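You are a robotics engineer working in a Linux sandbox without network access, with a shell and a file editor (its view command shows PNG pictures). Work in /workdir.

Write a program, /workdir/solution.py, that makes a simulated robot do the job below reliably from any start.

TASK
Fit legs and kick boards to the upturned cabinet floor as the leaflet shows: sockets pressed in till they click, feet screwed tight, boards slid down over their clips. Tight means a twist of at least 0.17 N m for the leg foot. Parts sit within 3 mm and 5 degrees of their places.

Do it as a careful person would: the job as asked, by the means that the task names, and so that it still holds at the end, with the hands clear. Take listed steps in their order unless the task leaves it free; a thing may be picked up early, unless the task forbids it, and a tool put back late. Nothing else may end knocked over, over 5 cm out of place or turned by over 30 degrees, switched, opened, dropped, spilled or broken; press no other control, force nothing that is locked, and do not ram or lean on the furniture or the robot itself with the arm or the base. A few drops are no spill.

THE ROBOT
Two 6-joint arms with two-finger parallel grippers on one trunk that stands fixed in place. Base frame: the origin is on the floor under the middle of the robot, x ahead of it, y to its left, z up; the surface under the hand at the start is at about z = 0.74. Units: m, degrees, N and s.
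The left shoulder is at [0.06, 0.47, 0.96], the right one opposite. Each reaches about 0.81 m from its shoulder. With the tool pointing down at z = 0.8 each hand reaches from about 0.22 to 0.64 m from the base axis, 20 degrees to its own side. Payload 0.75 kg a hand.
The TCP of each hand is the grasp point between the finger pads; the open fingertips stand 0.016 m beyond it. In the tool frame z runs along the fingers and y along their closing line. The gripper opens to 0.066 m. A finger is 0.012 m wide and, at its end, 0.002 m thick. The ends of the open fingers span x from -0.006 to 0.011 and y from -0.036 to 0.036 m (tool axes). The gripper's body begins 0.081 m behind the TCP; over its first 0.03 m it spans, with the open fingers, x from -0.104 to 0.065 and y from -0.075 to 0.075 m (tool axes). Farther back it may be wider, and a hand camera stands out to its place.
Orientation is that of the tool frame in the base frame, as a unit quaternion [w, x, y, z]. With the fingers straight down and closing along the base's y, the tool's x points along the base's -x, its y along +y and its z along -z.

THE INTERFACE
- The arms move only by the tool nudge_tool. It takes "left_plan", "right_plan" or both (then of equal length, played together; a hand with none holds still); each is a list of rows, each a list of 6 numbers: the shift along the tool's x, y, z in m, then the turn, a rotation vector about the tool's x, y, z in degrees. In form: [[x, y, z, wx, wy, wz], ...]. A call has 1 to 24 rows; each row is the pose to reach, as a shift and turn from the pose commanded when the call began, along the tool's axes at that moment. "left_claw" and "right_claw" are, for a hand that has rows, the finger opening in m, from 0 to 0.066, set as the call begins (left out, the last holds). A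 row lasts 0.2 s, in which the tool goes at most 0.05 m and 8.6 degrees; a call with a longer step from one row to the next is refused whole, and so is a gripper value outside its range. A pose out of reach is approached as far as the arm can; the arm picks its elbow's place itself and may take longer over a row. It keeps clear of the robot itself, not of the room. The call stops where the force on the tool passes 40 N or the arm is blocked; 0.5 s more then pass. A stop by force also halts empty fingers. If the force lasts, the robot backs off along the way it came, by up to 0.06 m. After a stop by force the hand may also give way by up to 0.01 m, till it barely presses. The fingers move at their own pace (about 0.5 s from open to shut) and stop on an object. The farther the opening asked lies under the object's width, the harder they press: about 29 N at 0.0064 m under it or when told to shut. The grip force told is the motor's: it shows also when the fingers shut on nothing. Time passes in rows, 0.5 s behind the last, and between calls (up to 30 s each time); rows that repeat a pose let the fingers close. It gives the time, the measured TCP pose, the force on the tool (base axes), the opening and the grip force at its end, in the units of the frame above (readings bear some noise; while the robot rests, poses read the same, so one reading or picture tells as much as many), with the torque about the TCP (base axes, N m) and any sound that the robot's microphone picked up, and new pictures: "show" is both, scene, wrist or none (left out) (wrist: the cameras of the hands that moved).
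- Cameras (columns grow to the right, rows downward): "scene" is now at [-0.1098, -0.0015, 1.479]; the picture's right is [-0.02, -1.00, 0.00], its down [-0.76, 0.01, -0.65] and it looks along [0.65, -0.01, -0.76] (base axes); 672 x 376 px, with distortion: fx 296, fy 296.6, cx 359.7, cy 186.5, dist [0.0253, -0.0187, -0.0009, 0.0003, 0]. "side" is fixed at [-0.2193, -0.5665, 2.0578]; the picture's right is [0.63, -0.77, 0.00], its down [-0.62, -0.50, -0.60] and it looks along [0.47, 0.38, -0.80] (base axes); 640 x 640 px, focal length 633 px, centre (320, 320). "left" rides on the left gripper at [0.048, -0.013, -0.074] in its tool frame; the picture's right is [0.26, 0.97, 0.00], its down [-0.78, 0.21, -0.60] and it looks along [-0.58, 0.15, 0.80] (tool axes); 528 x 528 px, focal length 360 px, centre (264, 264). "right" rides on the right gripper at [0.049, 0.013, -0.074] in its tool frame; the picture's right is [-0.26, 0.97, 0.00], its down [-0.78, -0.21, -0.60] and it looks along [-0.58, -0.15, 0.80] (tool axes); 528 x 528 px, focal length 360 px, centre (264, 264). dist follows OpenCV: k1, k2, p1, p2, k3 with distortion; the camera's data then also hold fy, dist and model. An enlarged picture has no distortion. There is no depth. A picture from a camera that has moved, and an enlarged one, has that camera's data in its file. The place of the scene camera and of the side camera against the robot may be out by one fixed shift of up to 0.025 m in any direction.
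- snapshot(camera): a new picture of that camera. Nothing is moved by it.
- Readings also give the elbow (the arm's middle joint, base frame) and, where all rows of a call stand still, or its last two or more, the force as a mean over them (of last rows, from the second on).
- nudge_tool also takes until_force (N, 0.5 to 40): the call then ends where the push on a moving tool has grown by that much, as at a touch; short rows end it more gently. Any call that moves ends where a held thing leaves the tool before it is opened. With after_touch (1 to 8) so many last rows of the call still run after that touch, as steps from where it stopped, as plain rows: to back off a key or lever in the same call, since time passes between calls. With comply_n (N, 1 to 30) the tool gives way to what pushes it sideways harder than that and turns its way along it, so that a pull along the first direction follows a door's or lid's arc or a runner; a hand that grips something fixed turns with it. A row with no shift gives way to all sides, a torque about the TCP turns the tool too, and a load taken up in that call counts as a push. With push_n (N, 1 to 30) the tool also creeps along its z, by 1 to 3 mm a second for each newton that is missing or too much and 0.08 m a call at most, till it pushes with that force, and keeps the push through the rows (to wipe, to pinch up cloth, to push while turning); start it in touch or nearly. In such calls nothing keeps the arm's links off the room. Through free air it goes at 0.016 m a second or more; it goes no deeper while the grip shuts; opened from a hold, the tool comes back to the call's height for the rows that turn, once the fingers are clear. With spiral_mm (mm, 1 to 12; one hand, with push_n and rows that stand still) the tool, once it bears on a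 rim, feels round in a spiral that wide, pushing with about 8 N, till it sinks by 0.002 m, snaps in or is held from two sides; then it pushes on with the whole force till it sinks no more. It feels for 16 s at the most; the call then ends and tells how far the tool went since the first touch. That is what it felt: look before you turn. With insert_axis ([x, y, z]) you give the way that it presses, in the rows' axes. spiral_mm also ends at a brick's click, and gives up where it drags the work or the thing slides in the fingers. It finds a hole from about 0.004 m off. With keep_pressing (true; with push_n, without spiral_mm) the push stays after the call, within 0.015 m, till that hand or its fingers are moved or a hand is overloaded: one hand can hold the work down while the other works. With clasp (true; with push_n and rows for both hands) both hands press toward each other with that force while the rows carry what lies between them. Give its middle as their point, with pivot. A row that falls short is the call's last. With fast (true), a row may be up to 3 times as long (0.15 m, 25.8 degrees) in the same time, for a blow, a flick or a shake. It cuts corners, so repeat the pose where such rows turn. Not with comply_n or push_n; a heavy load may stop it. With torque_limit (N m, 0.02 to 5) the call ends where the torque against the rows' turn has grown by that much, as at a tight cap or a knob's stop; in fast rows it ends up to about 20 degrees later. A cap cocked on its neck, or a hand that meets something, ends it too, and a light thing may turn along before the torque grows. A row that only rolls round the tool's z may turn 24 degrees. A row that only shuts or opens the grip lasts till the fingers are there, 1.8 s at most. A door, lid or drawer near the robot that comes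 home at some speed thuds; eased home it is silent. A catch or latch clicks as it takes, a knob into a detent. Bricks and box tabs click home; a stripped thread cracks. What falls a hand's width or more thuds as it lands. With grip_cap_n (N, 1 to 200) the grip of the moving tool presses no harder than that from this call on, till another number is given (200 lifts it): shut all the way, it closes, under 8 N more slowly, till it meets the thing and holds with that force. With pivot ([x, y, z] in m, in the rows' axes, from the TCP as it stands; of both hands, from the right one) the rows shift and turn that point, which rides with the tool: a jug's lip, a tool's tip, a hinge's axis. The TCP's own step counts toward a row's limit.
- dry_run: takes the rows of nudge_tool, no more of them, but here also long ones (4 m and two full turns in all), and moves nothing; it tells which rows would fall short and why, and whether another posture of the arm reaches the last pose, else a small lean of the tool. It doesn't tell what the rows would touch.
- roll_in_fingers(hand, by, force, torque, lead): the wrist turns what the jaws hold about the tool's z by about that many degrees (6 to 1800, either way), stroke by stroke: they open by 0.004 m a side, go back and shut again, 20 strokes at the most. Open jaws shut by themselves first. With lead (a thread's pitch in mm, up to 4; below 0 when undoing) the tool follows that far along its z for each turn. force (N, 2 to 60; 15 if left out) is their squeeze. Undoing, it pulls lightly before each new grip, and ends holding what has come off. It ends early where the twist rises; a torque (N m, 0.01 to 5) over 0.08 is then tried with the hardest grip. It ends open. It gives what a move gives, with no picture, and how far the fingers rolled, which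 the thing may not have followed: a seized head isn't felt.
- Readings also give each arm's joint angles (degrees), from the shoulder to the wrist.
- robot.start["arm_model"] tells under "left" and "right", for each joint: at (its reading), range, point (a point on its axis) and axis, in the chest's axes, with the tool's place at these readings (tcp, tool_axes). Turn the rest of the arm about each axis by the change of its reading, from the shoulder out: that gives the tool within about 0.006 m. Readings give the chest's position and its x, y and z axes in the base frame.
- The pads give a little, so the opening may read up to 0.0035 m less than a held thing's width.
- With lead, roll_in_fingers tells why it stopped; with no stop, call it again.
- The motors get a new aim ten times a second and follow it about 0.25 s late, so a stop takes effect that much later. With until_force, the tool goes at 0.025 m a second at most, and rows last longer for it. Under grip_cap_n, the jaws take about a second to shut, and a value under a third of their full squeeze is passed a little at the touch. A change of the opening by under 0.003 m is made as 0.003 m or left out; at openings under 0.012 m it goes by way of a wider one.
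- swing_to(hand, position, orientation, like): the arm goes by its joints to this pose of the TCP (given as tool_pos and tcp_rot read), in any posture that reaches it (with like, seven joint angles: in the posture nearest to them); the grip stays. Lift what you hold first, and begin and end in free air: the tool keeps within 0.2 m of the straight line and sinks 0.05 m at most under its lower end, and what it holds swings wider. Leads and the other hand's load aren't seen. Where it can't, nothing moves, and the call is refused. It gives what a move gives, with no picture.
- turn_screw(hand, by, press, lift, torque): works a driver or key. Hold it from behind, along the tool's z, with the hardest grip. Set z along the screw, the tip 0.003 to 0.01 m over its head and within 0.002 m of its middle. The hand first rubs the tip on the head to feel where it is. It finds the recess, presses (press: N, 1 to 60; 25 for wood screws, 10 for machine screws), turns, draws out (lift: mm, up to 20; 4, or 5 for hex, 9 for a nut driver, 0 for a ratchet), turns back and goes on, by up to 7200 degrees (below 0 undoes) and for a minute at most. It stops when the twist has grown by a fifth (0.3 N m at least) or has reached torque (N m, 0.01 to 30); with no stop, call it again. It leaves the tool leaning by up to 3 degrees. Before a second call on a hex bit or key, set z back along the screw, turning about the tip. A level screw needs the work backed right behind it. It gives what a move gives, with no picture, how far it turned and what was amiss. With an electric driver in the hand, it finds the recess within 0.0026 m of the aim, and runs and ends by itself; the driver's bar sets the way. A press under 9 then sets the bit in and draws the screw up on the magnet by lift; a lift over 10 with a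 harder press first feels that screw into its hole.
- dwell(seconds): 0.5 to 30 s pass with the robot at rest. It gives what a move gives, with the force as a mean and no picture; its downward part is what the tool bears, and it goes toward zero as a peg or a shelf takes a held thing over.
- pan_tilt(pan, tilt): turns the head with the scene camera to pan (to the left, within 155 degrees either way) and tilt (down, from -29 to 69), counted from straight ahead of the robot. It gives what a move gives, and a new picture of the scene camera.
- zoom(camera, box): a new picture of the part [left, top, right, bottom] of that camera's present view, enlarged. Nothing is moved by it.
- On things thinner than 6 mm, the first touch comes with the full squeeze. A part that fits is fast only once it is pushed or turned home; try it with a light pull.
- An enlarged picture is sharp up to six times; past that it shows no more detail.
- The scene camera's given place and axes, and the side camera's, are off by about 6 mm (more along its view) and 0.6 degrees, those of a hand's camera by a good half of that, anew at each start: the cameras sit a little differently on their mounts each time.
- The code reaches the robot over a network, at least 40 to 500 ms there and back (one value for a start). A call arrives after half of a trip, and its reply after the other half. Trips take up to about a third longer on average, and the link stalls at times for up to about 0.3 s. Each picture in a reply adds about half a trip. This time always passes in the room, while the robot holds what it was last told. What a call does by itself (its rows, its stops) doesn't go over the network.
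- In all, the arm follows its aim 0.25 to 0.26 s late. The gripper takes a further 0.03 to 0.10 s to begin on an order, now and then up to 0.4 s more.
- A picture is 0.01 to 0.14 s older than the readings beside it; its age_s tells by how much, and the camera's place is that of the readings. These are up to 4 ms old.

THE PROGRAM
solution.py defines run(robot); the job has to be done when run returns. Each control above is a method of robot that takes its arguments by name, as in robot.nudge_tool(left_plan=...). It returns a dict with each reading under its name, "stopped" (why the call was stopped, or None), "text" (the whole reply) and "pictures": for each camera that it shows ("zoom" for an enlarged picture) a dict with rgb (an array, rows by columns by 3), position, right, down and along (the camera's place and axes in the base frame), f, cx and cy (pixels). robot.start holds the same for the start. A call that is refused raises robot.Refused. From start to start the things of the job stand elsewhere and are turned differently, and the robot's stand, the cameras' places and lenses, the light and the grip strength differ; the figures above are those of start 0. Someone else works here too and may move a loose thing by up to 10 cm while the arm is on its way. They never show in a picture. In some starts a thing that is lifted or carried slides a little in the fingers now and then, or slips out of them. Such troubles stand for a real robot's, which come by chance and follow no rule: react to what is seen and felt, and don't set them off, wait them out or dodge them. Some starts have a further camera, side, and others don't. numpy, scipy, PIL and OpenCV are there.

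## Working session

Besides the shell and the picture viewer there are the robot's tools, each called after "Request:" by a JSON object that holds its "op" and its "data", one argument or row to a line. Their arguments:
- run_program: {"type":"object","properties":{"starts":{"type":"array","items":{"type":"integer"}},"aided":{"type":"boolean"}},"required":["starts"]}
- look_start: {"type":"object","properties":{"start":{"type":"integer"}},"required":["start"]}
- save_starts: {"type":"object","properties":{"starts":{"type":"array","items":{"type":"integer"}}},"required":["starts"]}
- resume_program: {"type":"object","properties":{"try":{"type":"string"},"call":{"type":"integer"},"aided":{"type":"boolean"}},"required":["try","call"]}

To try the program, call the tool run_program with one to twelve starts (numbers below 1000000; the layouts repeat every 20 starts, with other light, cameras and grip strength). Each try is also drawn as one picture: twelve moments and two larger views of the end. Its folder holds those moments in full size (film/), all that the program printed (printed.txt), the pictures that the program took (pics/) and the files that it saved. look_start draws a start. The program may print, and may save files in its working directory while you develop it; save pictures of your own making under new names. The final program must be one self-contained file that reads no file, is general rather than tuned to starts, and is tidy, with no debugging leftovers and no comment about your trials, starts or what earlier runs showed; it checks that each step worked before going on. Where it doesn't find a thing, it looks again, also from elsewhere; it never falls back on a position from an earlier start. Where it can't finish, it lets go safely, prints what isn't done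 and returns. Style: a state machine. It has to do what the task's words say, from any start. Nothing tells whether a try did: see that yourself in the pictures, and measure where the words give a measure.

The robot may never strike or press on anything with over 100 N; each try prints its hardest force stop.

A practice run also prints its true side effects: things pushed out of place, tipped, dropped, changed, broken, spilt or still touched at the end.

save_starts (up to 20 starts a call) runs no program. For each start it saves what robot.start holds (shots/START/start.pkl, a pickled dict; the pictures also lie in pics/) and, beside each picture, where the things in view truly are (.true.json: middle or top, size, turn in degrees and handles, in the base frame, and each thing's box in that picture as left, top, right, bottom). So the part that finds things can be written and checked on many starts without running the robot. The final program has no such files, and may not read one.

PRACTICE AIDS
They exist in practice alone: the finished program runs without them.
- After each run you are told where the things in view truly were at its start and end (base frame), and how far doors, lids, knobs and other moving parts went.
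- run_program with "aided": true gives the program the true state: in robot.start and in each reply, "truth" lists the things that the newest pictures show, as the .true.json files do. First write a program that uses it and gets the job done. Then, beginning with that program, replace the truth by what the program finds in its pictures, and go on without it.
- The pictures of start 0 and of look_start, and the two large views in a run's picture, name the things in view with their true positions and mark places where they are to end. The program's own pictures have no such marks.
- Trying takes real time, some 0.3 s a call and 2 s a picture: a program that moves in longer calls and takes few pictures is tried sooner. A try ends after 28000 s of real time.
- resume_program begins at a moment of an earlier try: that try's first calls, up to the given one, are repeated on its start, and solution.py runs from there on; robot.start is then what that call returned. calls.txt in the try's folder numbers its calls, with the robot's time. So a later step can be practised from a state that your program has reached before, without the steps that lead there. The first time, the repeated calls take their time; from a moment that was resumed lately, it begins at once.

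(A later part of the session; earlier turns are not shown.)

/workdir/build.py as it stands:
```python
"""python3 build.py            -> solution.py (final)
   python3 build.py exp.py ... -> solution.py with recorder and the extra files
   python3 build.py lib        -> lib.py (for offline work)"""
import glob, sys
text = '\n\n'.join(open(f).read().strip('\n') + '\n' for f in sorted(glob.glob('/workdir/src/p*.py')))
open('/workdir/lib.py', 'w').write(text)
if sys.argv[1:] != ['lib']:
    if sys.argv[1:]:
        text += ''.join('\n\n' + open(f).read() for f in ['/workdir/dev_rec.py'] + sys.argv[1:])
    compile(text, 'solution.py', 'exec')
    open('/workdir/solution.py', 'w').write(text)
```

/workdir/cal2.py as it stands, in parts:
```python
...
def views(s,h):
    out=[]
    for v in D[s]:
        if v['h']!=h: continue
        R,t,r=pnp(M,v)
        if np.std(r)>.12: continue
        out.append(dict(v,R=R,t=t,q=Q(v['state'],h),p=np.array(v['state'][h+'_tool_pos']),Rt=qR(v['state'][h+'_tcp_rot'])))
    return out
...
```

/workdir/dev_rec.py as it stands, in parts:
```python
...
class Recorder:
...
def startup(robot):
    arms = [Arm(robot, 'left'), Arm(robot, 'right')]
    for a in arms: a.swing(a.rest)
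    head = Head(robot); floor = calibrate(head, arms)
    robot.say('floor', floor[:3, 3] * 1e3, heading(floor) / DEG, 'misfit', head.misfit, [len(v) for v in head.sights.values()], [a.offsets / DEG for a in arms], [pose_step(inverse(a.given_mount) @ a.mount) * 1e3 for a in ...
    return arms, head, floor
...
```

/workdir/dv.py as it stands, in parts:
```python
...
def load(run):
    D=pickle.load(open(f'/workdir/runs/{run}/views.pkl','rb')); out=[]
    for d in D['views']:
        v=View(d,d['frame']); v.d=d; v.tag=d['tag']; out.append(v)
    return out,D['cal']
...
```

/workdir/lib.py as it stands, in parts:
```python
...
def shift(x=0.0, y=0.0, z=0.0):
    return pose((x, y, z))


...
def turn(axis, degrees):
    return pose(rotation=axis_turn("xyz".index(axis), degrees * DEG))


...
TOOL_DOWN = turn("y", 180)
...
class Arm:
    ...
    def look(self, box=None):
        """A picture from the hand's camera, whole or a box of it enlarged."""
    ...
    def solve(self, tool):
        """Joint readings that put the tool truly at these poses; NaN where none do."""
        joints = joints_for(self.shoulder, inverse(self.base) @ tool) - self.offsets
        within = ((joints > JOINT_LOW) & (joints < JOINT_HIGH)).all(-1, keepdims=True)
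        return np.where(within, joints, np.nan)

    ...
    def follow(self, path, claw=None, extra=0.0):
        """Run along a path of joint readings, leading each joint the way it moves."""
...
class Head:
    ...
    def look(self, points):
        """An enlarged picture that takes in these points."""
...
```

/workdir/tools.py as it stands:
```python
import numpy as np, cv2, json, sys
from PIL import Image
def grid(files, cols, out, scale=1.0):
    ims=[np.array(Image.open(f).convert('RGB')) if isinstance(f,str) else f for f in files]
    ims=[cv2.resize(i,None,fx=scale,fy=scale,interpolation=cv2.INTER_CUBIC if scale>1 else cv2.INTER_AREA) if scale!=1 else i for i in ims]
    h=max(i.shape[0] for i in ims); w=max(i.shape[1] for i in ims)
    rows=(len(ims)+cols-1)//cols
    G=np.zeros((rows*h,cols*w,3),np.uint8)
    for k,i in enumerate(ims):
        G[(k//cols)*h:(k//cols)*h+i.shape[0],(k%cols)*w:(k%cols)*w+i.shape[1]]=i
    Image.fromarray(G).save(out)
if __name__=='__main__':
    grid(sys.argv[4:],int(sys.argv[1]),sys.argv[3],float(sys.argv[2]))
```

View /workdir/start0/pics/000_scene.png

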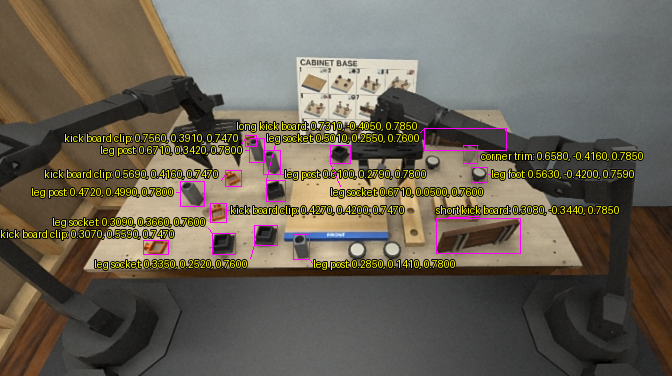

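```bash
cd /workdir && ls shots/0 shots/0/pics runs; cat > tmp/lay.py <<'E'
import sys; sys.path.insert(0,'/workdir')
from tools import grid
import glob, numpy as np
from PIL import Image
ims=[]
for s in range(20):
    f=glob.glob(f'/workdir/shots/{s}/pics/*scene.png')[0]
    ims.append(np.array(Image.open(f).convert('RGB'))[40:300,70:640])
grid(ims[:10],2,'/workdir/tmp/a.png',1.3); grid(ims[10:],2,'/workdir/tmp/b.png',1.3)
E
python3 tmp/lay.py
```

```text
runs:
002_start0
003_start0
004_start0
004_start20
004_start8
005_start0
006_start0
006_start1
006_start2
006_start20
007_start0
008_start0
009_start0
010_start0
011_start0
011_start3
012_start0
013_start0
014_start0
015_start0

shots/0:
pics
start.pkl

shots/0/pics:
000_left.json
000_left.png
000_left.true.json
000_right.json
000_right.png
000_right.true.json
000_scene.json
000_scene.png
000_scene.true.json
000_side.json
000_side.png
000_side.true.json
```

View /workdir/tmp/a.png

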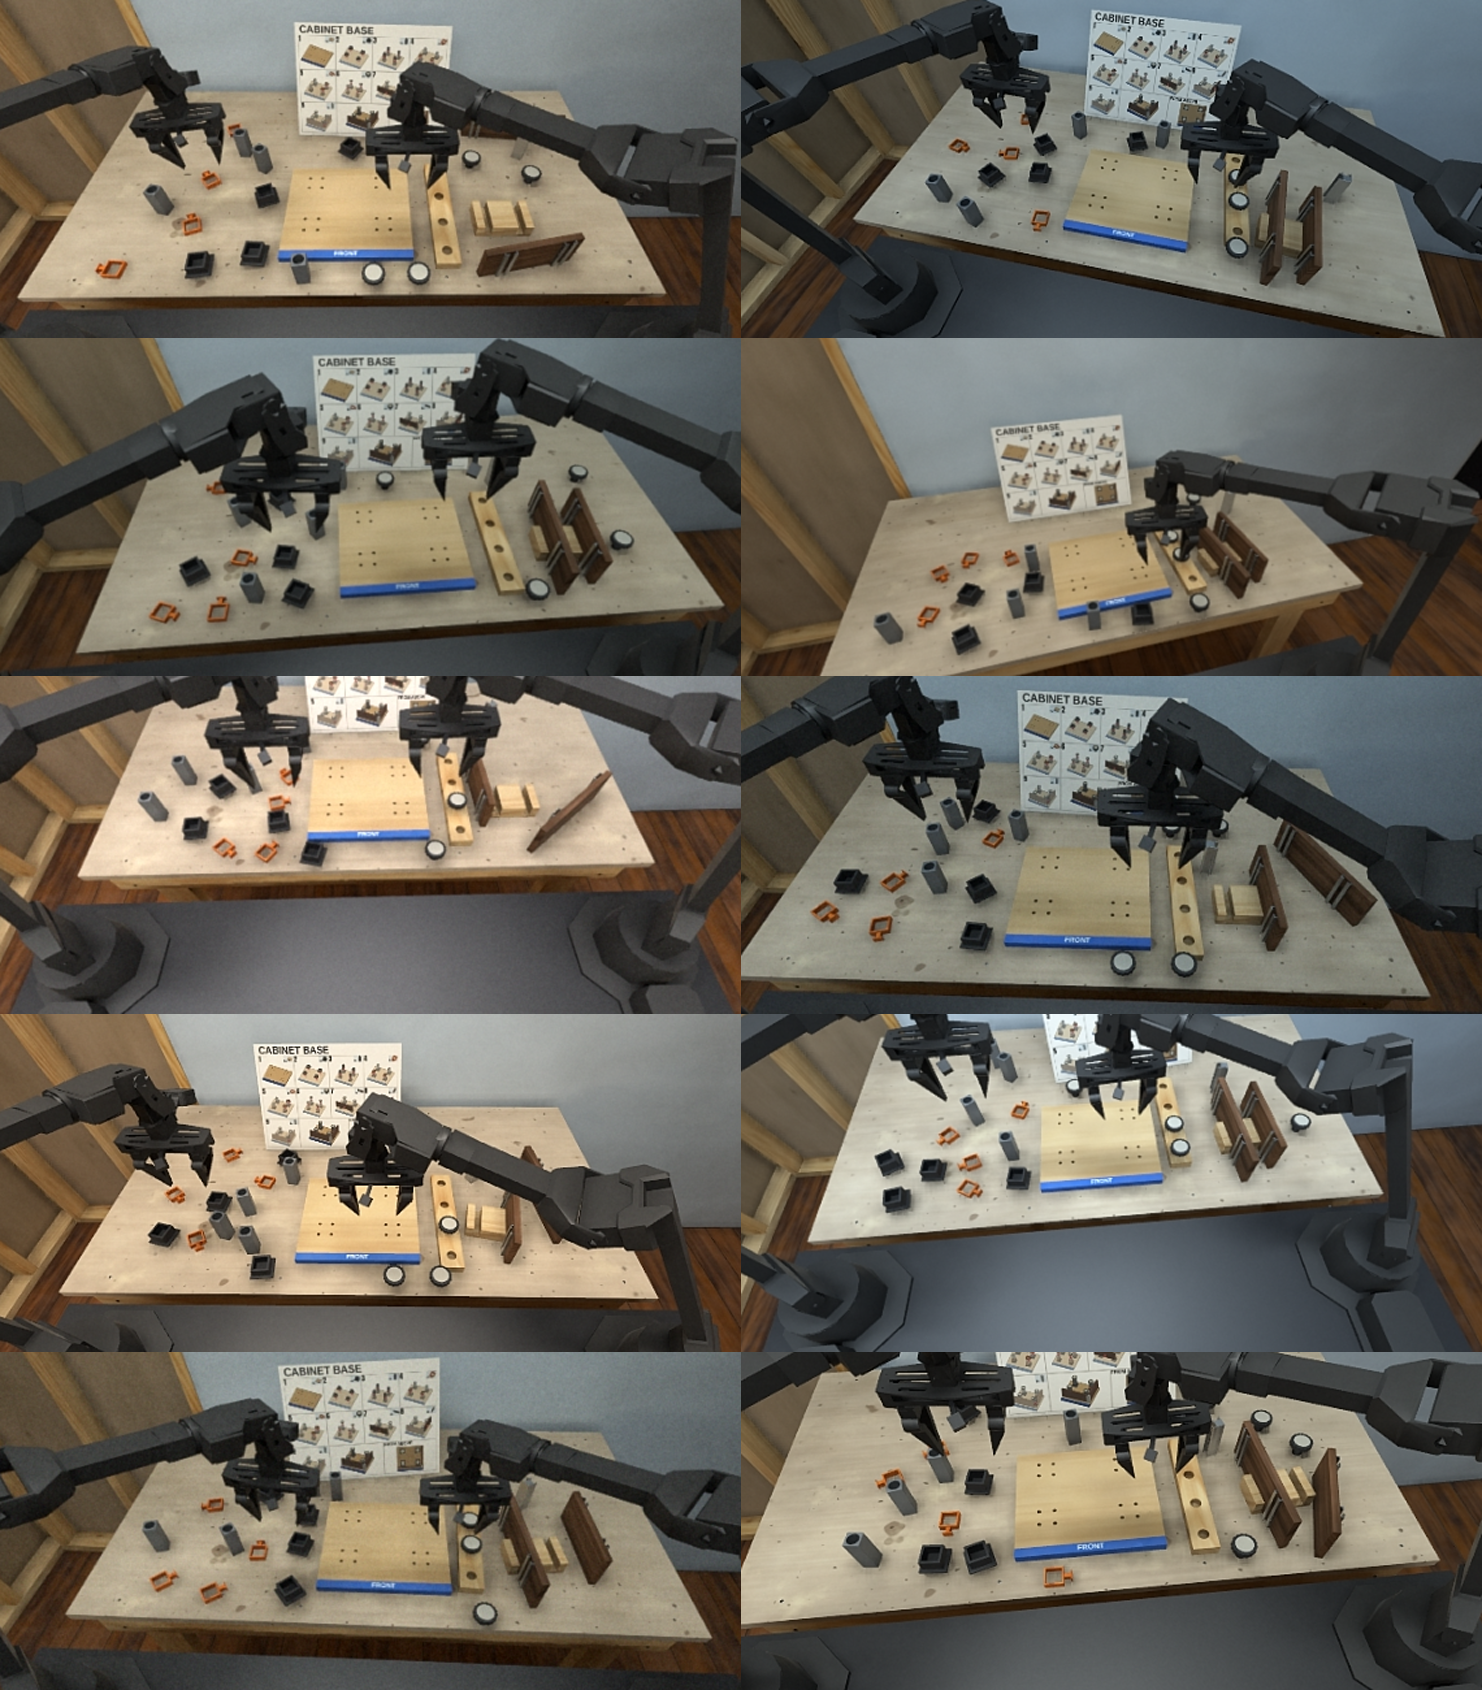

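```bash
cd /workdir && python3 - <<'E'
import pickle,numpy as np
for s in (0,3,7):
    S=pickle.load(open(f'shots/{s}/start.pkl','rb'))
    if s==0: print(S.keys()); print(S['pictures']['side'].keys())
    m=S['arm_model']['left']; print({k:m[k] for k in('range',)}, m['point'][1], S['chest position'], list(S['pictures']))
E
cat > exp13.py <<'E'
def keep(views, tag, v, **more):
    views.append(dict(tag=tag, rgb=v.rgb, frame=v.frame, f=v.focal, cx=v.centre[0] + .5, cy=v.centre[1] + .5, **more))
def arm_state(a): return {k: getattr(a, k) for k in ('shoulder', 'offsets', 'base', 'mount', 'given_mount', 'side')}
def run(robot):
    robot = Recorder(robot); views = []; cal = None
    try:
        arms, head, floor = startup(robot); cal = dict(floor=floor, arms=[arm_state(a) for a in arms], whole=head.whole.frame, correction=head.correction)
        for x0, x1 in ((.22, .56), (.5, .88)):
            for y in (.48, .16, -.16, -.48):
                keep(views, 'tile', head.look([[x, y + dy, z] for x in (x0, x1) for dy in (-.21, .21) for z in (.74, .83)]))
        keep(views, 'leaf', head.look(np.array([[.76, floor[1, 3] - .2, .74], [.86, floor[1, 3] + .2, 1.0]])))
        for a in arms:
            for x, y, yaw, tilt in ((.5, .25, -30, 0), (.5, .5, 0, 0), (.3, .42, 0, -25)):
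                T = shift(x, y * a.sign, 1.02) @ turn('z', yaw * a.sign) @ turn('y', -tilt) @ TOOL_DOWN
                a.follow([a.solve(T)] * 2); keep(views, 'over', a.look(), tool=a.tool, gap=a.opening)
            a.follow([a.rest])
    except Exception:
        print(_tb.format_exc()[-300:])
    _pk.dump(dict(views=views, cal=cal), open('views.pkl', 'wb'))
E
python3 build.py exp13.py
```

```text
dict_keys(['stopped', 'text', 'time_s', 'left_tool_pos', 'left_tcp_rot', 'left_ft_force', 'left_moment', 'left_finger_gap', 'left_grasp_force', 'left_joint angles', 'left_elbow', 'right_tool_pos', 'right_tcp_rot', 'right_ft_force', 'right_moment', 'right_finger_gap', 'right_grasp_force', 'right_joint angles', 'right_elbow', 'chest position', 'chest axes', 'head pan, tilt', 'pictures', 'arm_model'])
dict_keys(['position', 'right', 'down', 'along', 'f', 'cx', 'cy', 'age_s', 'rgb'])
{'range': [[-175.0, 175.0], [-104.0, 70.0], [0.0, 0.0], [2.0, 178.0], [-175.0, 175.0], [-105.0, 126.0], [-175.0, 175.0]]} [0.06, 0.47, 0.0] [-0.0001, 0.0001, 0.9601] ['scene', 'right', 'left', 'side']
{'range': [[-175.0, 175.0], [-104.0, 70.0], [0.0, 0.0], [2.0, 178.0], [-175.0, 175.0], [-105.0, 126.0], [-175.0, 175.0]]} [0.06, 0.47, 0.0] [0.0001, 0.0, 0.9599] ['scene', 'right', 'left', 'side']
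{'range': [[-175.0, 175.0], [-104.0, 70.0], [0.0, 0.0], [2.0, 178.0], [-175.0, 175.0], [-105.0, 126.0], [-175.0, 175.0]]} [0.06, 0.47, 0.0] [0.0, -0.0001, 0.9598] ['scene', 'right', 'left', 'side']
```

Request:
{"op": "run_program", "data": {
  "starts": [0,1,2,3,4,5,6,7,8,9]
}}

```text
start 0: the program ran to its end; ended at 108 s after 80 calls; force stops 0; side effects: none; picture: runs/016_start0/film.png
truly, at the start (base frame, m): leg post middle [0.671, 0.342, 0.78], turned -5.0 degrees; leg post middle [0.285, 0.141, 0.78], turned -83.0 degrees; leg post middle [0.472, 0.499, 0.78], turned 76.0 degrees; leg post middle [0.61, 0.279, 0.78], turned -123.0 degrees; kick board clip middle [0.569, 0.416, 0.747], turned 128.0 degrees; kick board clip middle [0.427, 0.42, 0.747], turned 111.0 degrees; kick board clip middle [0.307, 0.559, 0.747], turned 176.0 degrees; kick board clip middle [0.756, 0.391, 0.747], turned -66.0 degrees; long kick board middle [0.731, -0.405, 0.785], turned 83.0 degrees; short kick board middle [0.308, -0.344, 0.785], turned 101.0 degrees; corner trim middle [0.658, -0.416, 0.785], turned -128.0 degrees; leg socket middle [0.335, 0.252, 0.76], turned -94.0 degrees; leg socket middle [0.309, 0.366, 0.76], turned -83.0 degrees; leg socket middle [0.671, 0.05, 0.76], turned -35.0 degrees; leg socket middle [0.501, 0.255, 0.76], turned -158.0 degrees; leg foot middle [0.563, -0.42, 0.759], turned -98.0 degrees
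truly, at the end (base frame, m): leg post middle [0.671, 0.342, 0.78], turned -5.0 degrees; leg post middle [0.285, 0.141, 0.78], turned -83.0 degrees; leg post middle [0.472, 0.499, 0.78], turned 76.0 degrees; leg post middle [0.61, 0.279, 0.78], turned -123.0 degrees; kick board clip middle [0.569, 0.416, 0.747], turned 128.0 degrees; kick board clip middle [0.427, 0.42, 0.747], turned 111.0 degrees; kick board clip middle [0.307, 0.559, 0.747], turned 176.0 degrees; kick board clip middle [0.756, 0.391, 0.747], turned -66.0 degrees; long kick board middle [0.731, -0.405, 0.785], turned 83.0 degrees; short kick board middle [0.308, -0.344, 0.785], turned 101.0 degrees; corner trim middle [0.658, -0.416, 0.785], turned -128.0 degrees; leg socket middle [0.335, 0.252, 0.76], turned -94.0 degrees; leg socket middle [0.309, 0.366, 0.76], turned -83.0 degrees; leg socket middle [0.671, 0.05, 0.76], turned -35.0 degrees; leg socket middle [0.501, 0.255, 0.76], turned -158.0 degrees; leg foot middle [0.563, -0.42, 0.759], turned -98.0 degrees

start 1: the program ran to its end; ended at 122 s after 81 calls; force stops 0; side effects: none; picture: runs/016_start1/film.png
truly, at the start (base frame, m): leg post middle [0.659, 0.301, 0.78], turned 150.0 degrees; leg post middle [0.304, 0.473, 0.78], turned 161.0 degrees; leg post middle [0.672, 0.054, 0.78], turned -18.0 degrees; leg post middle [0.354, 0.584, 0.78], turned 94.0 degrees; kick board clip middle [0.334, 0.314, 0.747], turned -85.0 degrees; kick board clip middle [0.69, 0.476, 0.747], turned 16.0 degrees; kick board clip middle [0.536, 0.482, 0.747], turned -169.0 degrees; kick board clip middle [0.532, 0.632, 0.747], turned -15.0 degrees; long kick board middle [0.413, -0.236, 0.793], turned -7.0 degrees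; short kick board middle [0.404, -0.311, 0.793], turned -7.0 degrees; corner trim middle [0.562, -0.398, 0.785], turned -100.0 degrees; leg socket middle [0.439, 0.489, 0.76], turned 63.0 degrees; leg socket middle [0.473, 0.362, 0.76], turned 97.0 degrees; leg socket middle [0.648, 0.125, 0.76], turned -67.0 degrees; leg socket middle [0.579, 0.385, 0.76], turned -45.0 degrees; leg foot middle [0.347, -0.16, 0.76], turned 164.0 degrees
truly, at the end (base frame, m): leg post middle [0.659, 0.301, 0.78], turned 150.0 degrees; leg post middle [0.304, 0.473, 0.78], turned 161.0 degrees; leg post middle [0.672, 0.054, 0.78], turned -18.0 degrees; leg post middle [0.354, 0.584, 0.78], turned 94.0 degrees; kick board clip middle [0.334, 0.314, 0.747], turned -85.0 degrees; kick board clip middle [0.69, 0.476, 0.747], turned 16.0 degrees; kick board clip middle [0.536, 0.482, 0.747], turned -169.0 degrees; kick board clip middle [0.532, 0.632, 0.747], turned -15.0 degrees; long kick board middle [0.413, -0.236, 0.793], turned -7.0 degrees; short kick board middle [0.404, -0.311, 0.793], turned -7.0 degrees; corner trim middle [0.562, -0.398, 0.785], turned -100.0 degrees; leg socket middle [0.439, 0.489, 0.76], turned 63.0 degrees; leg socket middle [0.473, 0.362, 0.76], turned 97.0 degrees; leg socket middle [0.648, 0.125, 0.76], turned -67.0 degrees; leg socket middle [0.579, 0.385, 0.76], turned -45.0 degrees; leg foot middle [0.347, -0.16, 0.76], turned 164.0 degrees

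start 2: the program ran to its end; ended at 105 s after 81 calls; force stops 0; side effects: none; picture: runs/016_start2/film.png
truly, at the start (base frame, m): leg post middle [0.566, 0.293, 0.78], turned -144.0 degrees; leg post middle [0.677, 0.041, 0.78], turned -9.0 degrees; leg post middle [0.343, 0.234, 0.78], turned -97.0 degrees; leg post middle [0.511, 0.104, 0.78], turned 125.0 degrees; kick board clip middle [0.446, 0.272, 0.747], turned -16.0 degrees; kick board clip middle [0.317, 0.309, 0.747], turned 89.0 degrees; kick board clip middle [0.316, 0.419, 0.747], turned -22.0 degrees; kick board clip middle [0.69, 0.379, 0.747], turned 179.0 degrees; long kick board middle [0.428, -0.439, 0.793], turned -5.0 degrees; short kick board middle [0.421, -0.515, 0.793], turned -5.0 degrees; corner trim middle [0.656, -0.375, 0.785], turned -168.0 degrees; leg socket middle [0.335, 0.142, 0.76], turned 154.0 degrees; leg socket middle [0.411, 0.377, 0.76], turned 122.0 degrees; leg socket middle [0.623, 0.199, 0.76], turned -137.0 degrees; leg socket middle [0.434, 0.175, 0.76], turned 80.0 degrees; leg foot middle [0.298, -0.374, 0.759], turned -87.0 degrees
truly, at the end (base frame, m): leg post middle [0.566, 0.293, 0.78], turned -144.0 degrees; leg post middle [0.677, 0.041, 0.78], turned -9.0 degrees; leg post middle [0.343, 0.234, 0.78], turned -97.0 degrees; leg post middle [0.511, 0.104, 0.78], turned 125.0 degrees; kick board clip middle [0.446, 0.272, 0.747], turned -16.0 degrees; kick board clip middle [0.317, 0.309, 0.747], turned 89.0 degrees; kick board clip middle [0.316, 0.419, 0.747], turned -22.0 degrees; kick board clip middle [0.69, 0.379, 0.747], turned 179.0 degrees; long kick board middle [0.428, -0.439, 0.793], turned -5.0 degrees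; short kick board middle [0.421, -0.515, 0.793], turned -5.0 degrees; corner trim middle [0.656, -0.375, 0.785], turned -168.0 degrees; leg socket middle [0.335, 0.142, 0.76], turned 154.0 degrees; leg socket middle [0.411, 0.377, 0.76], turned 122.0 degrees; leg socket middle [0.623, 0.199, 0.76], turned -137.0 degrees; leg socket middle [0.434, 0.175, 0.76], turned 80.0 degrees; leg foot middle [0.298, -0.374, 0.759], turned -87.0 degrees

start 3: the program ran to its end; ended at 134 s after 80 calls; force stops 0; side effects: none; picture: runs/016_start3/film.png
truly, at the start (base frame, m): leg post middle [0.392, -0.084, 0.78], turned 85.0 degrees; leg post middle [0.472, 0.386, 0.78], turned 7.0 degrees; leg post middle [0.472, 0.098, 0.78], turned 1.0 degrees; leg post middle [0.621, 0.049, 0.78], turned -93.0 degrees; kick board clip middle [0.65, 0.304, 0.747], turned -63.0 degrees; kick board clip middle [0.511, 0.32, 0.747], turned -113.0 degrees; kick board clip middle [0.689, 0.231, 0.747], turned -107.0 degrees; kick board clip middle [0.671, 0.114, 0.747], turned 106.0 degrees; long kick board middle [0.505, -0.45, 0.793], turned 8.0 degrees; short kick board middle [0.516, -0.525, 0.793], turned 8.0 degrees; corner trim middle [0.722, -0.606, 0.785], turned -146.0 degrees; leg socket middle [0.381, -0.204, 0.76], turned -11.0 degrees; leg socket middle [0.415, 0.218, 0.76], turned 21.0 degrees; leg socket middle [0.548, 0.053, 0.76], turned -9.0 degrees; leg socket middle [0.547, 0.216, 0.76], turned 60.0 degrees; leg foot middle [0.373, -0.352, 0.759], turned 140.0 degrees
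truly, at the end (base frame, m): leg post middle [0.392, -0.084, 0.78], turned 85.0 degrees; leg post middle [0.472, 0.386, 0.78], turned 7.0 degrees; leg post middle [0.472, 0.098, 0.78], turned 1.0 degrees; leg post middle [0.621, 0.049, 0.78], turned -93.0 degrees; kick board clip middle [0.65, 0.304, 0.747], turned -63.0 degrees; kick board clip middle [0.511, 0.32, 0.747], turned -113.0 degrees; kick board clip middle [0.689, 0.231, 0.747], turned -107.0 degrees; kick board clip middle [0.671, 0.114, 0.747], turned 106.0 degrees; long kick board middle [0.505, -0.45, 0.793], turned 8.0 degrees; short kick board middle [0.516, -0.525, 0.793], turned 8.0 degrees; corner trim middle [0.722, -0.606, 0.785], turned -146.0 degrees; leg socket middle [0.381, -0.204, 0.76], turned -11.0 degrees; leg socket middle [0.415, 0.218, 0.76], turned 21.0 degrees; leg socket middle [0.548, 0.053, 0.76], turned -9.0 degrees; leg socket middle [0.547, 0.216, 0.76], turned 60.0 degrees; leg foot middle [0.373, -0.352, 0.759], turned 140.0 degrees

start 4: the program ran to its end; ended at 112 s after 81 calls; force stops 0; side effects: none; picture: runs/016_start4/film.png
truly, at the start (base frame, m): leg post middle [0.703, 0.18, 0.78], turned -164.0 degrees; leg post middle [0.464, 0.53, 0.78], turned -178.0 degrees; leg post middle [0.587, 0.484, 0.78], turned 94.0 degrees; leg post middle [0.554, 0.305, 0.78], turned 30.0 degrees; kick board clip middle [0.35, 0.243, 0.747], turned 53.0 degrees; kick board clip middle [0.595, 0.219, 0.747], turned 130.0 degrees; kick board clip middle [0.357, 0.346, 0.747], turned -40.0 degrees; kick board clip middle [0.501, 0.231, 0.747], turned 15.0 degrees; long kick board middle [0.422, -0.491, 0.785], turned -51.0 degrees;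 short kick board middle [0.517, -0.282, 0.785], turned 2.0 degrees; corner trim middle [0.778, -0.355, 0.785], turned -63.0 degrees; leg socket middle [0.428, 0.225, 0.76], turned -169.0 degrees; leg socket middle [0.411, 0.426, 0.76], turned 95.0 degrees; leg socket middle [0.33, 0.132, 0.76], turned -14.0 degrees; leg socket middle [0.548, 0.387, 0.76], turned -48.0 degrees; leg foot middle [0.326, -0.156, 0.759], turned -72.0 degrees
truly, at the end (base frame, m): leg post middle [0.703, 0.18, 0.78], turned -164.0 degrees; leg post middle [0.464, 0.53, 0.78], turned -178.0 degrees; leg post middle [0.587, 0.484, 0.78], turned 94.0 degrees; leg post middle [0.554, 0.305, 0.78], turned 30.0 degrees; kick board clip middle [0.35, 0.243, 0.747], turned 53.0 degrees; kick board clip middle [0.595, 0.219, 0.747], turned 130.0 degrees; kick board clip middle [0.357, 0.346, 0.747], turned -40.0 degrees; kick board clip middle [0.501, 0.231, 0.747], turned 15.0 degrees; long kick board middle [0.422, -0.491, 0.785], turned -51.0 degrees; short kick board middle [0.517, -0.282, 0.785], turned 2.0 degrees; corner trim middle [0.778, -0.355, 0.785], turned -63.0 degrees; leg socket middle [0.428, 0.225, 0.76], turned -169.0 degrees; leg socket middle [0.411, 0.426, 0.76], turned 95.0 degrees; leg socket middle [0.33, 0.132, 0.76], turned -14.0 degrees; leg socket middle [0.548, 0.387, 0.76], turned -48.0 degrees; leg foot middle [0.326, -0.156, 0.759], turned -72.0 degrees

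start 5: the program ran to its end; ended at 134 s after 80 calls; force stops 0; side effects: none; picture: runs/016_start5/film.png
truly, at the start (base frame, m): leg post middle [0.644, 0.275, 0.78], turned 161.0 degrees; leg post middle [0.591, 0.461, 0.78], turned 13.0 degrees; leg post middle [0.682, 0.453, 0.78], turned 52.0 degrees; leg post middle [0.471, 0.43, 0.78], turned 10.0 degrees; kick board clip middle [0.356, 0.519, 0.747], turned -77.0 degrees; kick board clip middle [0.633, 0.34, 0.747], turned 66.0 degrees; kick board clip middle [0.392, 0.651, 0.747], turned -31.0 degrees; kick board clip middle [0.487, 0.537, 0.747], turned 57.0 degrees; long kick board middle [0.52, -0.43, 0.785], turned 26.0 degrees; short kick board middle [0.435, -0.291, 0.793], turned 0.0 degrees; corner trim middle [0.544, -0.188, 0.785], turned 82.0 degrees; leg socket middle [0.337, 0.309, 0.76], turned 176.0 degrees; leg socket middle [0.47, 0.629, 0.76], turned -178.0 degrees; leg socket middle [0.716, 0.38, 0.76], turned 67.0 degrees; leg socket middle [0.459, 0.331, 0.76], turned -53.0 degrees; leg foot middle [0.279, 0.006, 0.759], turned 79.0 degrees
truly, at the end (base frame, m): leg post middle [0.644, 0.275, 0.78], turned 161.0 degrees; leg post middle [0.591, 0.461, 0.78], turned 13.0 degrees; leg post middle [0.682, 0.453, 0.78], turned 52.0 degrees; leg post middle [0.471, 0.43, 0.78], turned 10.0 degrees; kick board clip middle [0.356, 0.519, 0.747], turned -77.0 degrees; kick board clip middle [0.633, 0.34, 0.747], turned 66.0 degrees; kick board clip middle [0.392, 0.651, 0.747], turned -31.0 degrees; kick board clip middle [0.487, 0.537, 0.747], turned 57.0 degrees; long kick board middle [0.52, -0.43, 0.785], turned 26.0 degrees; short kick board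 middle [0.435, -0.291, 0.793], turned 0.0 degrees; corner trim middle [0.544, -0.188, 0.785], turned 82.0 degrees; leg socket middle [0.337, 0.309, 0.76], turned 176.0 degrees; leg socket middle [0.47, 0.629, 0.76], turned -178.0 degrees; leg socket middle [0.716, 0.38, 0.76], turned 67.0 degrees; leg socket middle [0.459, 0.331, 0.76], turned -53.0 degrees; leg foot middle [0.279, 0.006, 0.759], turned 79.0 degrees

start 6: the program ran to its end; ended at 108 s after 80 calls; force stops 0; side effects: none; picture: runs/016_start6/film.png
truly, at the start (base frame, m): leg post middle [0.364, 0.31, 0.78], turned -84.0 degrees; leg post middle [0.483, 0.348, 0.78], turned 19.0 degrees; leg post middle [0.407, 0.388, 0.78], turned 76.0 degrees; leg post middle [0.598, 0.247, 0.78], turned 169.0 degrees; kick board clip middle [0.532, 0.564, 0.747], turned -42.0 degrees; kick board clip middle [0.589, 0.331, 0.747], turned 164.0 degrees; kick board clip middle [0.382, 0.455, 0.747], turned -60.0 degrees; kick board clip middle [0.704, 0.452, 0.747], turned 38.0 degrees; long kick board middle [0.522, -0.434, 0.785], turned -174.0 degrees; short kick board middle [0.431, -0.325, 0.793], turned -12.0 degrees; corner trim middle [0.611, -0.269, 0.785], turned -148.0 degrees; leg socket middle [0.303, 0.271, 0.76], turned -85.0 degrees; leg socket middle [0.392, 0.538, 0.76], turned -14.0 degrees; leg socket middle [0.668, 0.272, 0.76], turned 59.0 degrees; leg socket middle [0.499, 0.432, 0.76], turned 85.0 degrees; leg foot middle [0.278, -0.141, 0.759], turned -119.0 degrees
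truly, at the end (base frame, m): leg post middle [0.364, 0.31, 0.78], turned -84.0 degrees; leg post middle [0.483, 0.348, 0.78], turned 19.0 degrees; leg post middle [0.407, 0.388, 0.78], turned 76.0 degrees; leg post middle [0.598, 0.247, 0.78], turned 169.0 degrees; kick board clip middle [0.532, 0.564, 0.747], turned -42.0 degrees; kick board clip middle [0.589, 0.331, 0.747], turned 164.0 degrees; kick board clip middle [0.382, 0.455, 0.747], turned -60.0 degrees; kick board clip middle [0.704, 0.452, 0.747], turned 38.0 degrees; long kick board middle [0.522, -0.434, 0.785], turned -174.0 degrees; short kick board middle [0.431, -0.325, 0.793], turned -12.0 degrees; corner trim middle [0.611, -0.269, 0.785], turned -148.0 degrees; leg socket middle [0.303, 0.271, 0.76], turned -85.0 degrees; leg socket middle [0.392, 0.538, 0.76], turned -14.0 degrees; leg socket middle [0.668, 0.272, 0.76], turned 59.0 degrees; leg socket middle [0.499, 0.432, 0.76], turned 85.0 degrees; leg foot middle [0.278, -0.141, 0.759], turned -119.0 degrees

start 7: the program ran to its end; ended at 116 s after 81 calls; force stops 0; side effects: none; picture: runs/016_start7/film.png
truly, at the start (base frame, m): leg post middle [0.734, 0.246, 0.78], turned 144.0 degrees; leg post middle [0.444, 0.224, 0.78], turned 3.0 degrees; leg post middle [0.573, 0.328, 0.78], turned 123.0 degrees; leg post middle [0.797, 0.285, 0.78], turned -76.0 degrees; kick board clip middle [0.426, 0.334, 0.747], turned -158.0 degrees; kick board clip middle [0.346, 0.321, 0.747], turned -30.0 degrees; kick board clip middle [0.518, 0.402, 0.747], turned -135.0 degrees; kick board clip middle [0.599, 0.209, 0.747], turned 68.0 degrees; long kick board middle [0.439, -0.338, 0.793], turned 4.0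 degrees; short kick board middle [0.444, -0.413, 0.793], turned 4.0 degrees; corner trim middle [0.624, -0.35, 0.785], turned -7.0 degrees; leg socket middle [0.36, 0.204, 0.76], turned -97.0 degrees; leg socket middle [0.437, 0.527, 0.76], turned 117.0 degrees; leg socket middle [0.404, 0.414, 0.76], turned 178.0 degrees; leg socket middle [0.327, 0.486, 0.76], turned 100.0 degrees; leg foot middle [0.401, -0.202, 0.767], turned -89.0 degrees
truly, at the end (base frame, m): leg post middle [0.734, 0.246, 0.78], turned 144.0 degrees; leg post middle [0.444, 0.224, 0.78], turned 3.0 degrees; leg post middle [0.573, 0.328, 0.78], turned 123.0 degrees; leg post middle [0.797, 0.285, 0.78], turned -76.0 degrees; kick board clip middle [0.426, 0.334, 0.747], turned -158.0 degrees; kick board clip middle [0.346, 0.321, 0.747], turned -30.0 degrees; kick board clip middle [0.518, 0.402, 0.747], turned -135.0 degrees; kick board clip middle [0.599, 0.209, 0.747], turned 68.0 degrees; long kick board middle [0.439, -0.338, 0.793], turned 4.0 degrees; short kick board middle [0.444, -0.413, 0.793], turned 4.0 degrees; corner trim middle [0.624, -0.35, 0.785], turned -7.0 degrees; leg socket middle [0.36, 0.204, 0.76], turned -97.0 degrees; leg socket middle [0.437, 0.527, 0.76], turned 117.0 degrees; leg socket middle [0.404, 0.414, 0.76], turned 178.0 degrees; leg socket middle [0.327, 0.486, 0.76], turned 100.0 degrees; leg foot middle [0.401, -0.202, 0.767], turned -89.0 degrees

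start 8: the program ran to its end; ended at 123 s after 81 calls; force stops 0; side effects: none; picture: runs/016_start8/film.png
truly, at the start (base frame, m): leg post middle [0.485, 0.361, 0.78], turned 39.0 degrees; leg post middle [0.68, 0.135, 0.78], turned -173.0 degrees; leg post middle [0.487, 0.541, 0.78], turned 15.0 degrees; leg post middle [0.692, 0.2, 0.78], turned -77.0 degrees; kick board clip middle [0.482, 0.304, 0.747], turned 94.0 degrees; kick board clip middle [0.361, 0.376, 0.747], turned 34.0 degrees; kick board clip middle [0.628, 0.462, 0.747], turned -167.0 degrees; kick board clip middle [0.388, 0.497, 0.747], turned 40.0 degrees; long kick board middle [0.479, -0.307, 0.793], turned 6.0 degrees; short kick board middle [0.526, -0.471, 0.785], turned -177.0 degrees; corner trim middle [0.666, -0.357, 0.785], turned -148.0 degrees; leg socket middle [0.493, 0.204, 0.76], turned 77.0 degrees; leg socket middle [0.662, 0.314, 0.76], turned 148.0 degrees; leg socket middle [0.592, 0.203, 0.76], turned 178.0 degrees; leg socket middle [0.362, 0.206, 0.76], turned 39.0 degrees; leg foot middle [0.314, -0.212, 0.759], turned 22.0 degrees
truly, at the end (base frame, m): leg post middle [0.485, 0.361, 0.78], turned 39.0 degrees; leg post middle [0.68, 0.135, 0.78], turned -173.0 degrees; leg post middle [0.487, 0.541, 0.78], turned 15.0 degrees; leg post middle [0.692, 0.2, 0.78], turned -77.0 degrees; kick board clip middle [0.482, 0.304, 0.747], turned 94.0 degrees; kick board clip middle [0.361, 0.376, 0.747], turned 34.0 degrees; kick board clip middle [0.628, 0.462, 0.747], turned -167.0 degrees; kick board clip middle [0.388, 0.497, 0.747], turned 40.0 degrees; long kick board middle [0.479, -0.307, 0.793], turned 6.0 degrees; short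 kick board middle [0.526, -0.471, 0.785], turned -177.0 degrees; corner trim middle [0.666, -0.357, 0.785], turned -148.0 degrees; leg socket middle [0.493, 0.204, 0.76], turned 77.0 degrees; leg socket middle [0.662, 0.314, 0.76], turned 148.0 degrees; leg socket middle [0.592, 0.203, 0.76], turned 178.0 degrees; leg socket middle [0.362, 0.206, 0.76], turned 39.0 degrees; leg foot middle [0.314, -0.212, 0.759], turned 22.0 degrees

start 9: the program ran to its end; ended at 143 s after 81 calls; force stops 0; side effects: none; picture: runs/016_start9/film.png
truly, at the start (base frame, m): leg post middle [0.478, 0.376, 0.78], turned -79.0 degrees; leg post middle [0.559, 0.307, 0.78], turned -89.0 degrees; leg post middle [0.649, 0.02, 0.78], turned -167.0 degrees; leg post middle [0.356, 0.428, 0.78], turned 84.0 degrees; kick board clip middle [0.281, 0.067, 0.747], turned -1.0 degrees; kick board clip middle [0.427, 0.287, 0.747], turned -92.0 degrees; kick board clip middle [0.637, 0.34, 0.747], turned -158.0 degrees; kick board clip middle [0.559, 0.429, 0.747], turned -157.0 degrees; long kick board middle [0.433, -0.363, 0.793], turned 5.0 degrees; short kick board middle [0.375, -0.481, 0.785], turned 162.0 degrees; corner trim middle [0.579, -0.292, 0.785], turned -75.0 degrees; leg socket middle [0.332, 0.217, 0.76], turned 108.0 degrees; leg socket middle [0.336, 0.301, 0.76], turned 86.0 degrees; leg socket middle [0.522, 0.231, 0.76], turned -97.0 degrees; leg socket middle [0.753, 0.279, 0.76], turned 45.0 degrees; leg foot middle [0.298, -0.295, 0.759], turned -168.0 degrees
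truly, at the end (base frame, m): leg post middle [0.478, 0.376, 0.78], turned -79.0 degrees; leg post middle [0.559, 0.307, 0.78], turned -89.0 degrees; leg post middle [0.649, 0.02, 0.78], turned -167.0 degrees; leg post middle [0.356, 0.428, 0.78], turned 84.0 degrees; kick board clip middle [0.281, 0.067, 0.747], turned -1.0 degrees; kick board clip middle [0.427, 0.287, 0.747], turned -92.0 degrees; kick board clip middle [0.637, 0.34, 0.747], turned -158.0 degrees; kick board clip middle [0.559, 0.429, 0.747], turned -157.0 degrees; long kick board middle [0.433, -0.363, 0.793], turned 5.0 degrees; short kick board middle [0.375, -0.481, 0.785], turned 162.0 degrees; corner trim middle [0.579, -0.292, 0.785], turned -75.0 degrees; leg socket middle [0.332, 0.217, 0.76], turned 108.0 degrees; leg socket middle [0.336, 0.301, 0.76], turned 86.0 degrees; leg socket middle [0.522, 0.231, 0.76], turned -97.0 degrees; leg socket middle [0.753, 0.279, 0.76], turned 45.0 degrees; leg foot middle [0.298, -0.295, 0.759], turned -168.0 degrees
```

```bash
cd /workdir; ls runs | tail -12; cat runs/016*/o.txt | cut -c1-260
```

```text
014_start0
015_start0
016_start0
016_start1
016_start2
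016_start3
016_start4
016_start5
016_start6
016_start7
016_start8
016_start9
[57] floor [477.17  47.28 758.  ] -0.26500380613637464 misfit 0.15375953572654835 [12, 12] [array([ 1.3 , -0.15,  0.45, -5.13, -0.41, -2.4 ]), array([-0.67, -0.16,  0.26,  1.57,  1.31,  0.72])] [array([ 0.41,  3.46, -2.43, -1.82, -0.02, -0.85]), array([ 2.05, 
[58] floor [478.15  99.53 758.  ] -0.1592807143576243 misfit 0.12110011447590384 [12, 12] [array([-0.03, -0.18,  0.04, -0.4 , -0.08,  1.79]), array([-0.34, -0.01,  0.13,  0.81,  0.74, -2.9 ])] [array([-1.45, -1.  , -4.69,  2.43,  0.2 ,  1.08]), array([-2.33, -
[58] floor [479.69 -99.8  758.  ] -0.0008573408757168408 misfit 0.14684026178314535 [12, 12] [array([-0.14, -0.32,  0.08,  0.26, -0.21,  3.63]), array([-0.6 ,  0.34, -0.49,  1.53,  0.84,  2.64])] [array([-1.18, -1.08,  1.5 ,  0.33, -3.29, -1.05]), array([-0.1 
[57] floor [ 576.06 -158.68  758.  ] -1.0497647014795901 misfit 0.17356496554825743 [12, 12] [array([-0.38,  0.27, -0.56, -2.09, -1.16,  3.18]), array([-1.77,  0.09, -0.08,  2.76,  3.16,  5.55])] [array([-1.16,  0.08, -6.19,  3.98, -0.93,  0.53]), array([ 2.39
[58] floor [525.82   0.88 758.  ] 0.3375733060870535 misfit 0.12758725760378703 [12, 12] [array([ 1.27,  0.01,  0.48, -3.24,  1.56, -0.25]), array([ 0.46,  0.03,  0.37, -0.28, -0.15,  1.32])] [array([ 0.45,  0.02,  2.59, -0.4 ,  3.76,  2.58]), array([-3.1 , -0
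[57] floor [484.18  99.4  758.  ] -0.01908937887336787 misfit 0.12416700376883416 [12, 12] [array([-0.32,  0.04, -0.35,  1.09, -0.89, -0.44]), array([ 0.6 ,  0.05, -0.1 , -1.89, -1.16,  2.28])] [array([-0.47, -1.86,  6.71, -6.02,  1.73,  1.27]), array([-1.86, 
[57] floor [480.17  49.7  758.  ] 0.03058420906599241 misfit 0.13866161226149407 [12, 12] [array([ 0.2 , -0.13, -0.14, -0.5 ,  0.11,  1.59]), array([ 0.79, -0.09,  0.33, -2.25, -0.65,  1.81])] [array([-1.18, -2.54, -1.29, -8.29,  0.03,  0.82]), array([-1.08,  
[58] floor [478.65  -0.88 758.  ] -0.13623226553743048 misfit 0.1605896986230459 [11, 12] [array([ 0.44, -0.28, -0.51, -1.57,  0.93, -0.35]), array([-0.55,  0.3 ,  0.24,  1.49,  0.14, -4.55])] [array([ 0.34,  0.35,  1.11, -3.27,  2.72,  1.83]), array([ 1.69,  
[58] floor [534.    4.9 758. ] 0.5821767315965054 misfit 0.17631097836515128 [12, 12] [array([-0.63, -0.51,  0.2 ,  3.9 , -0.02,  1.16]), array([ 1.22, -0.15, -0.6 , -2.64, -1.59,  0.69])] [array([-1.93, -0.13,  2.3 , -0.45, -0.11,  0.75]), array([-0.31, -4.95
[58] floor [477.98  -1.39 758.  ] -0.03933431313669125 misfit 0.14864281414279906 [12, 12] [array([-0.65, -0.02,  0.22,  1.82,  0.39,  0.69]), array([ 0.95, -0.05, -0.18, -3.42,  1.  ,  2.31])] [array([ 0.06, -1.76,  6.08,  1.45, -1.57, -0.97]), array([ 0.58, 
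```

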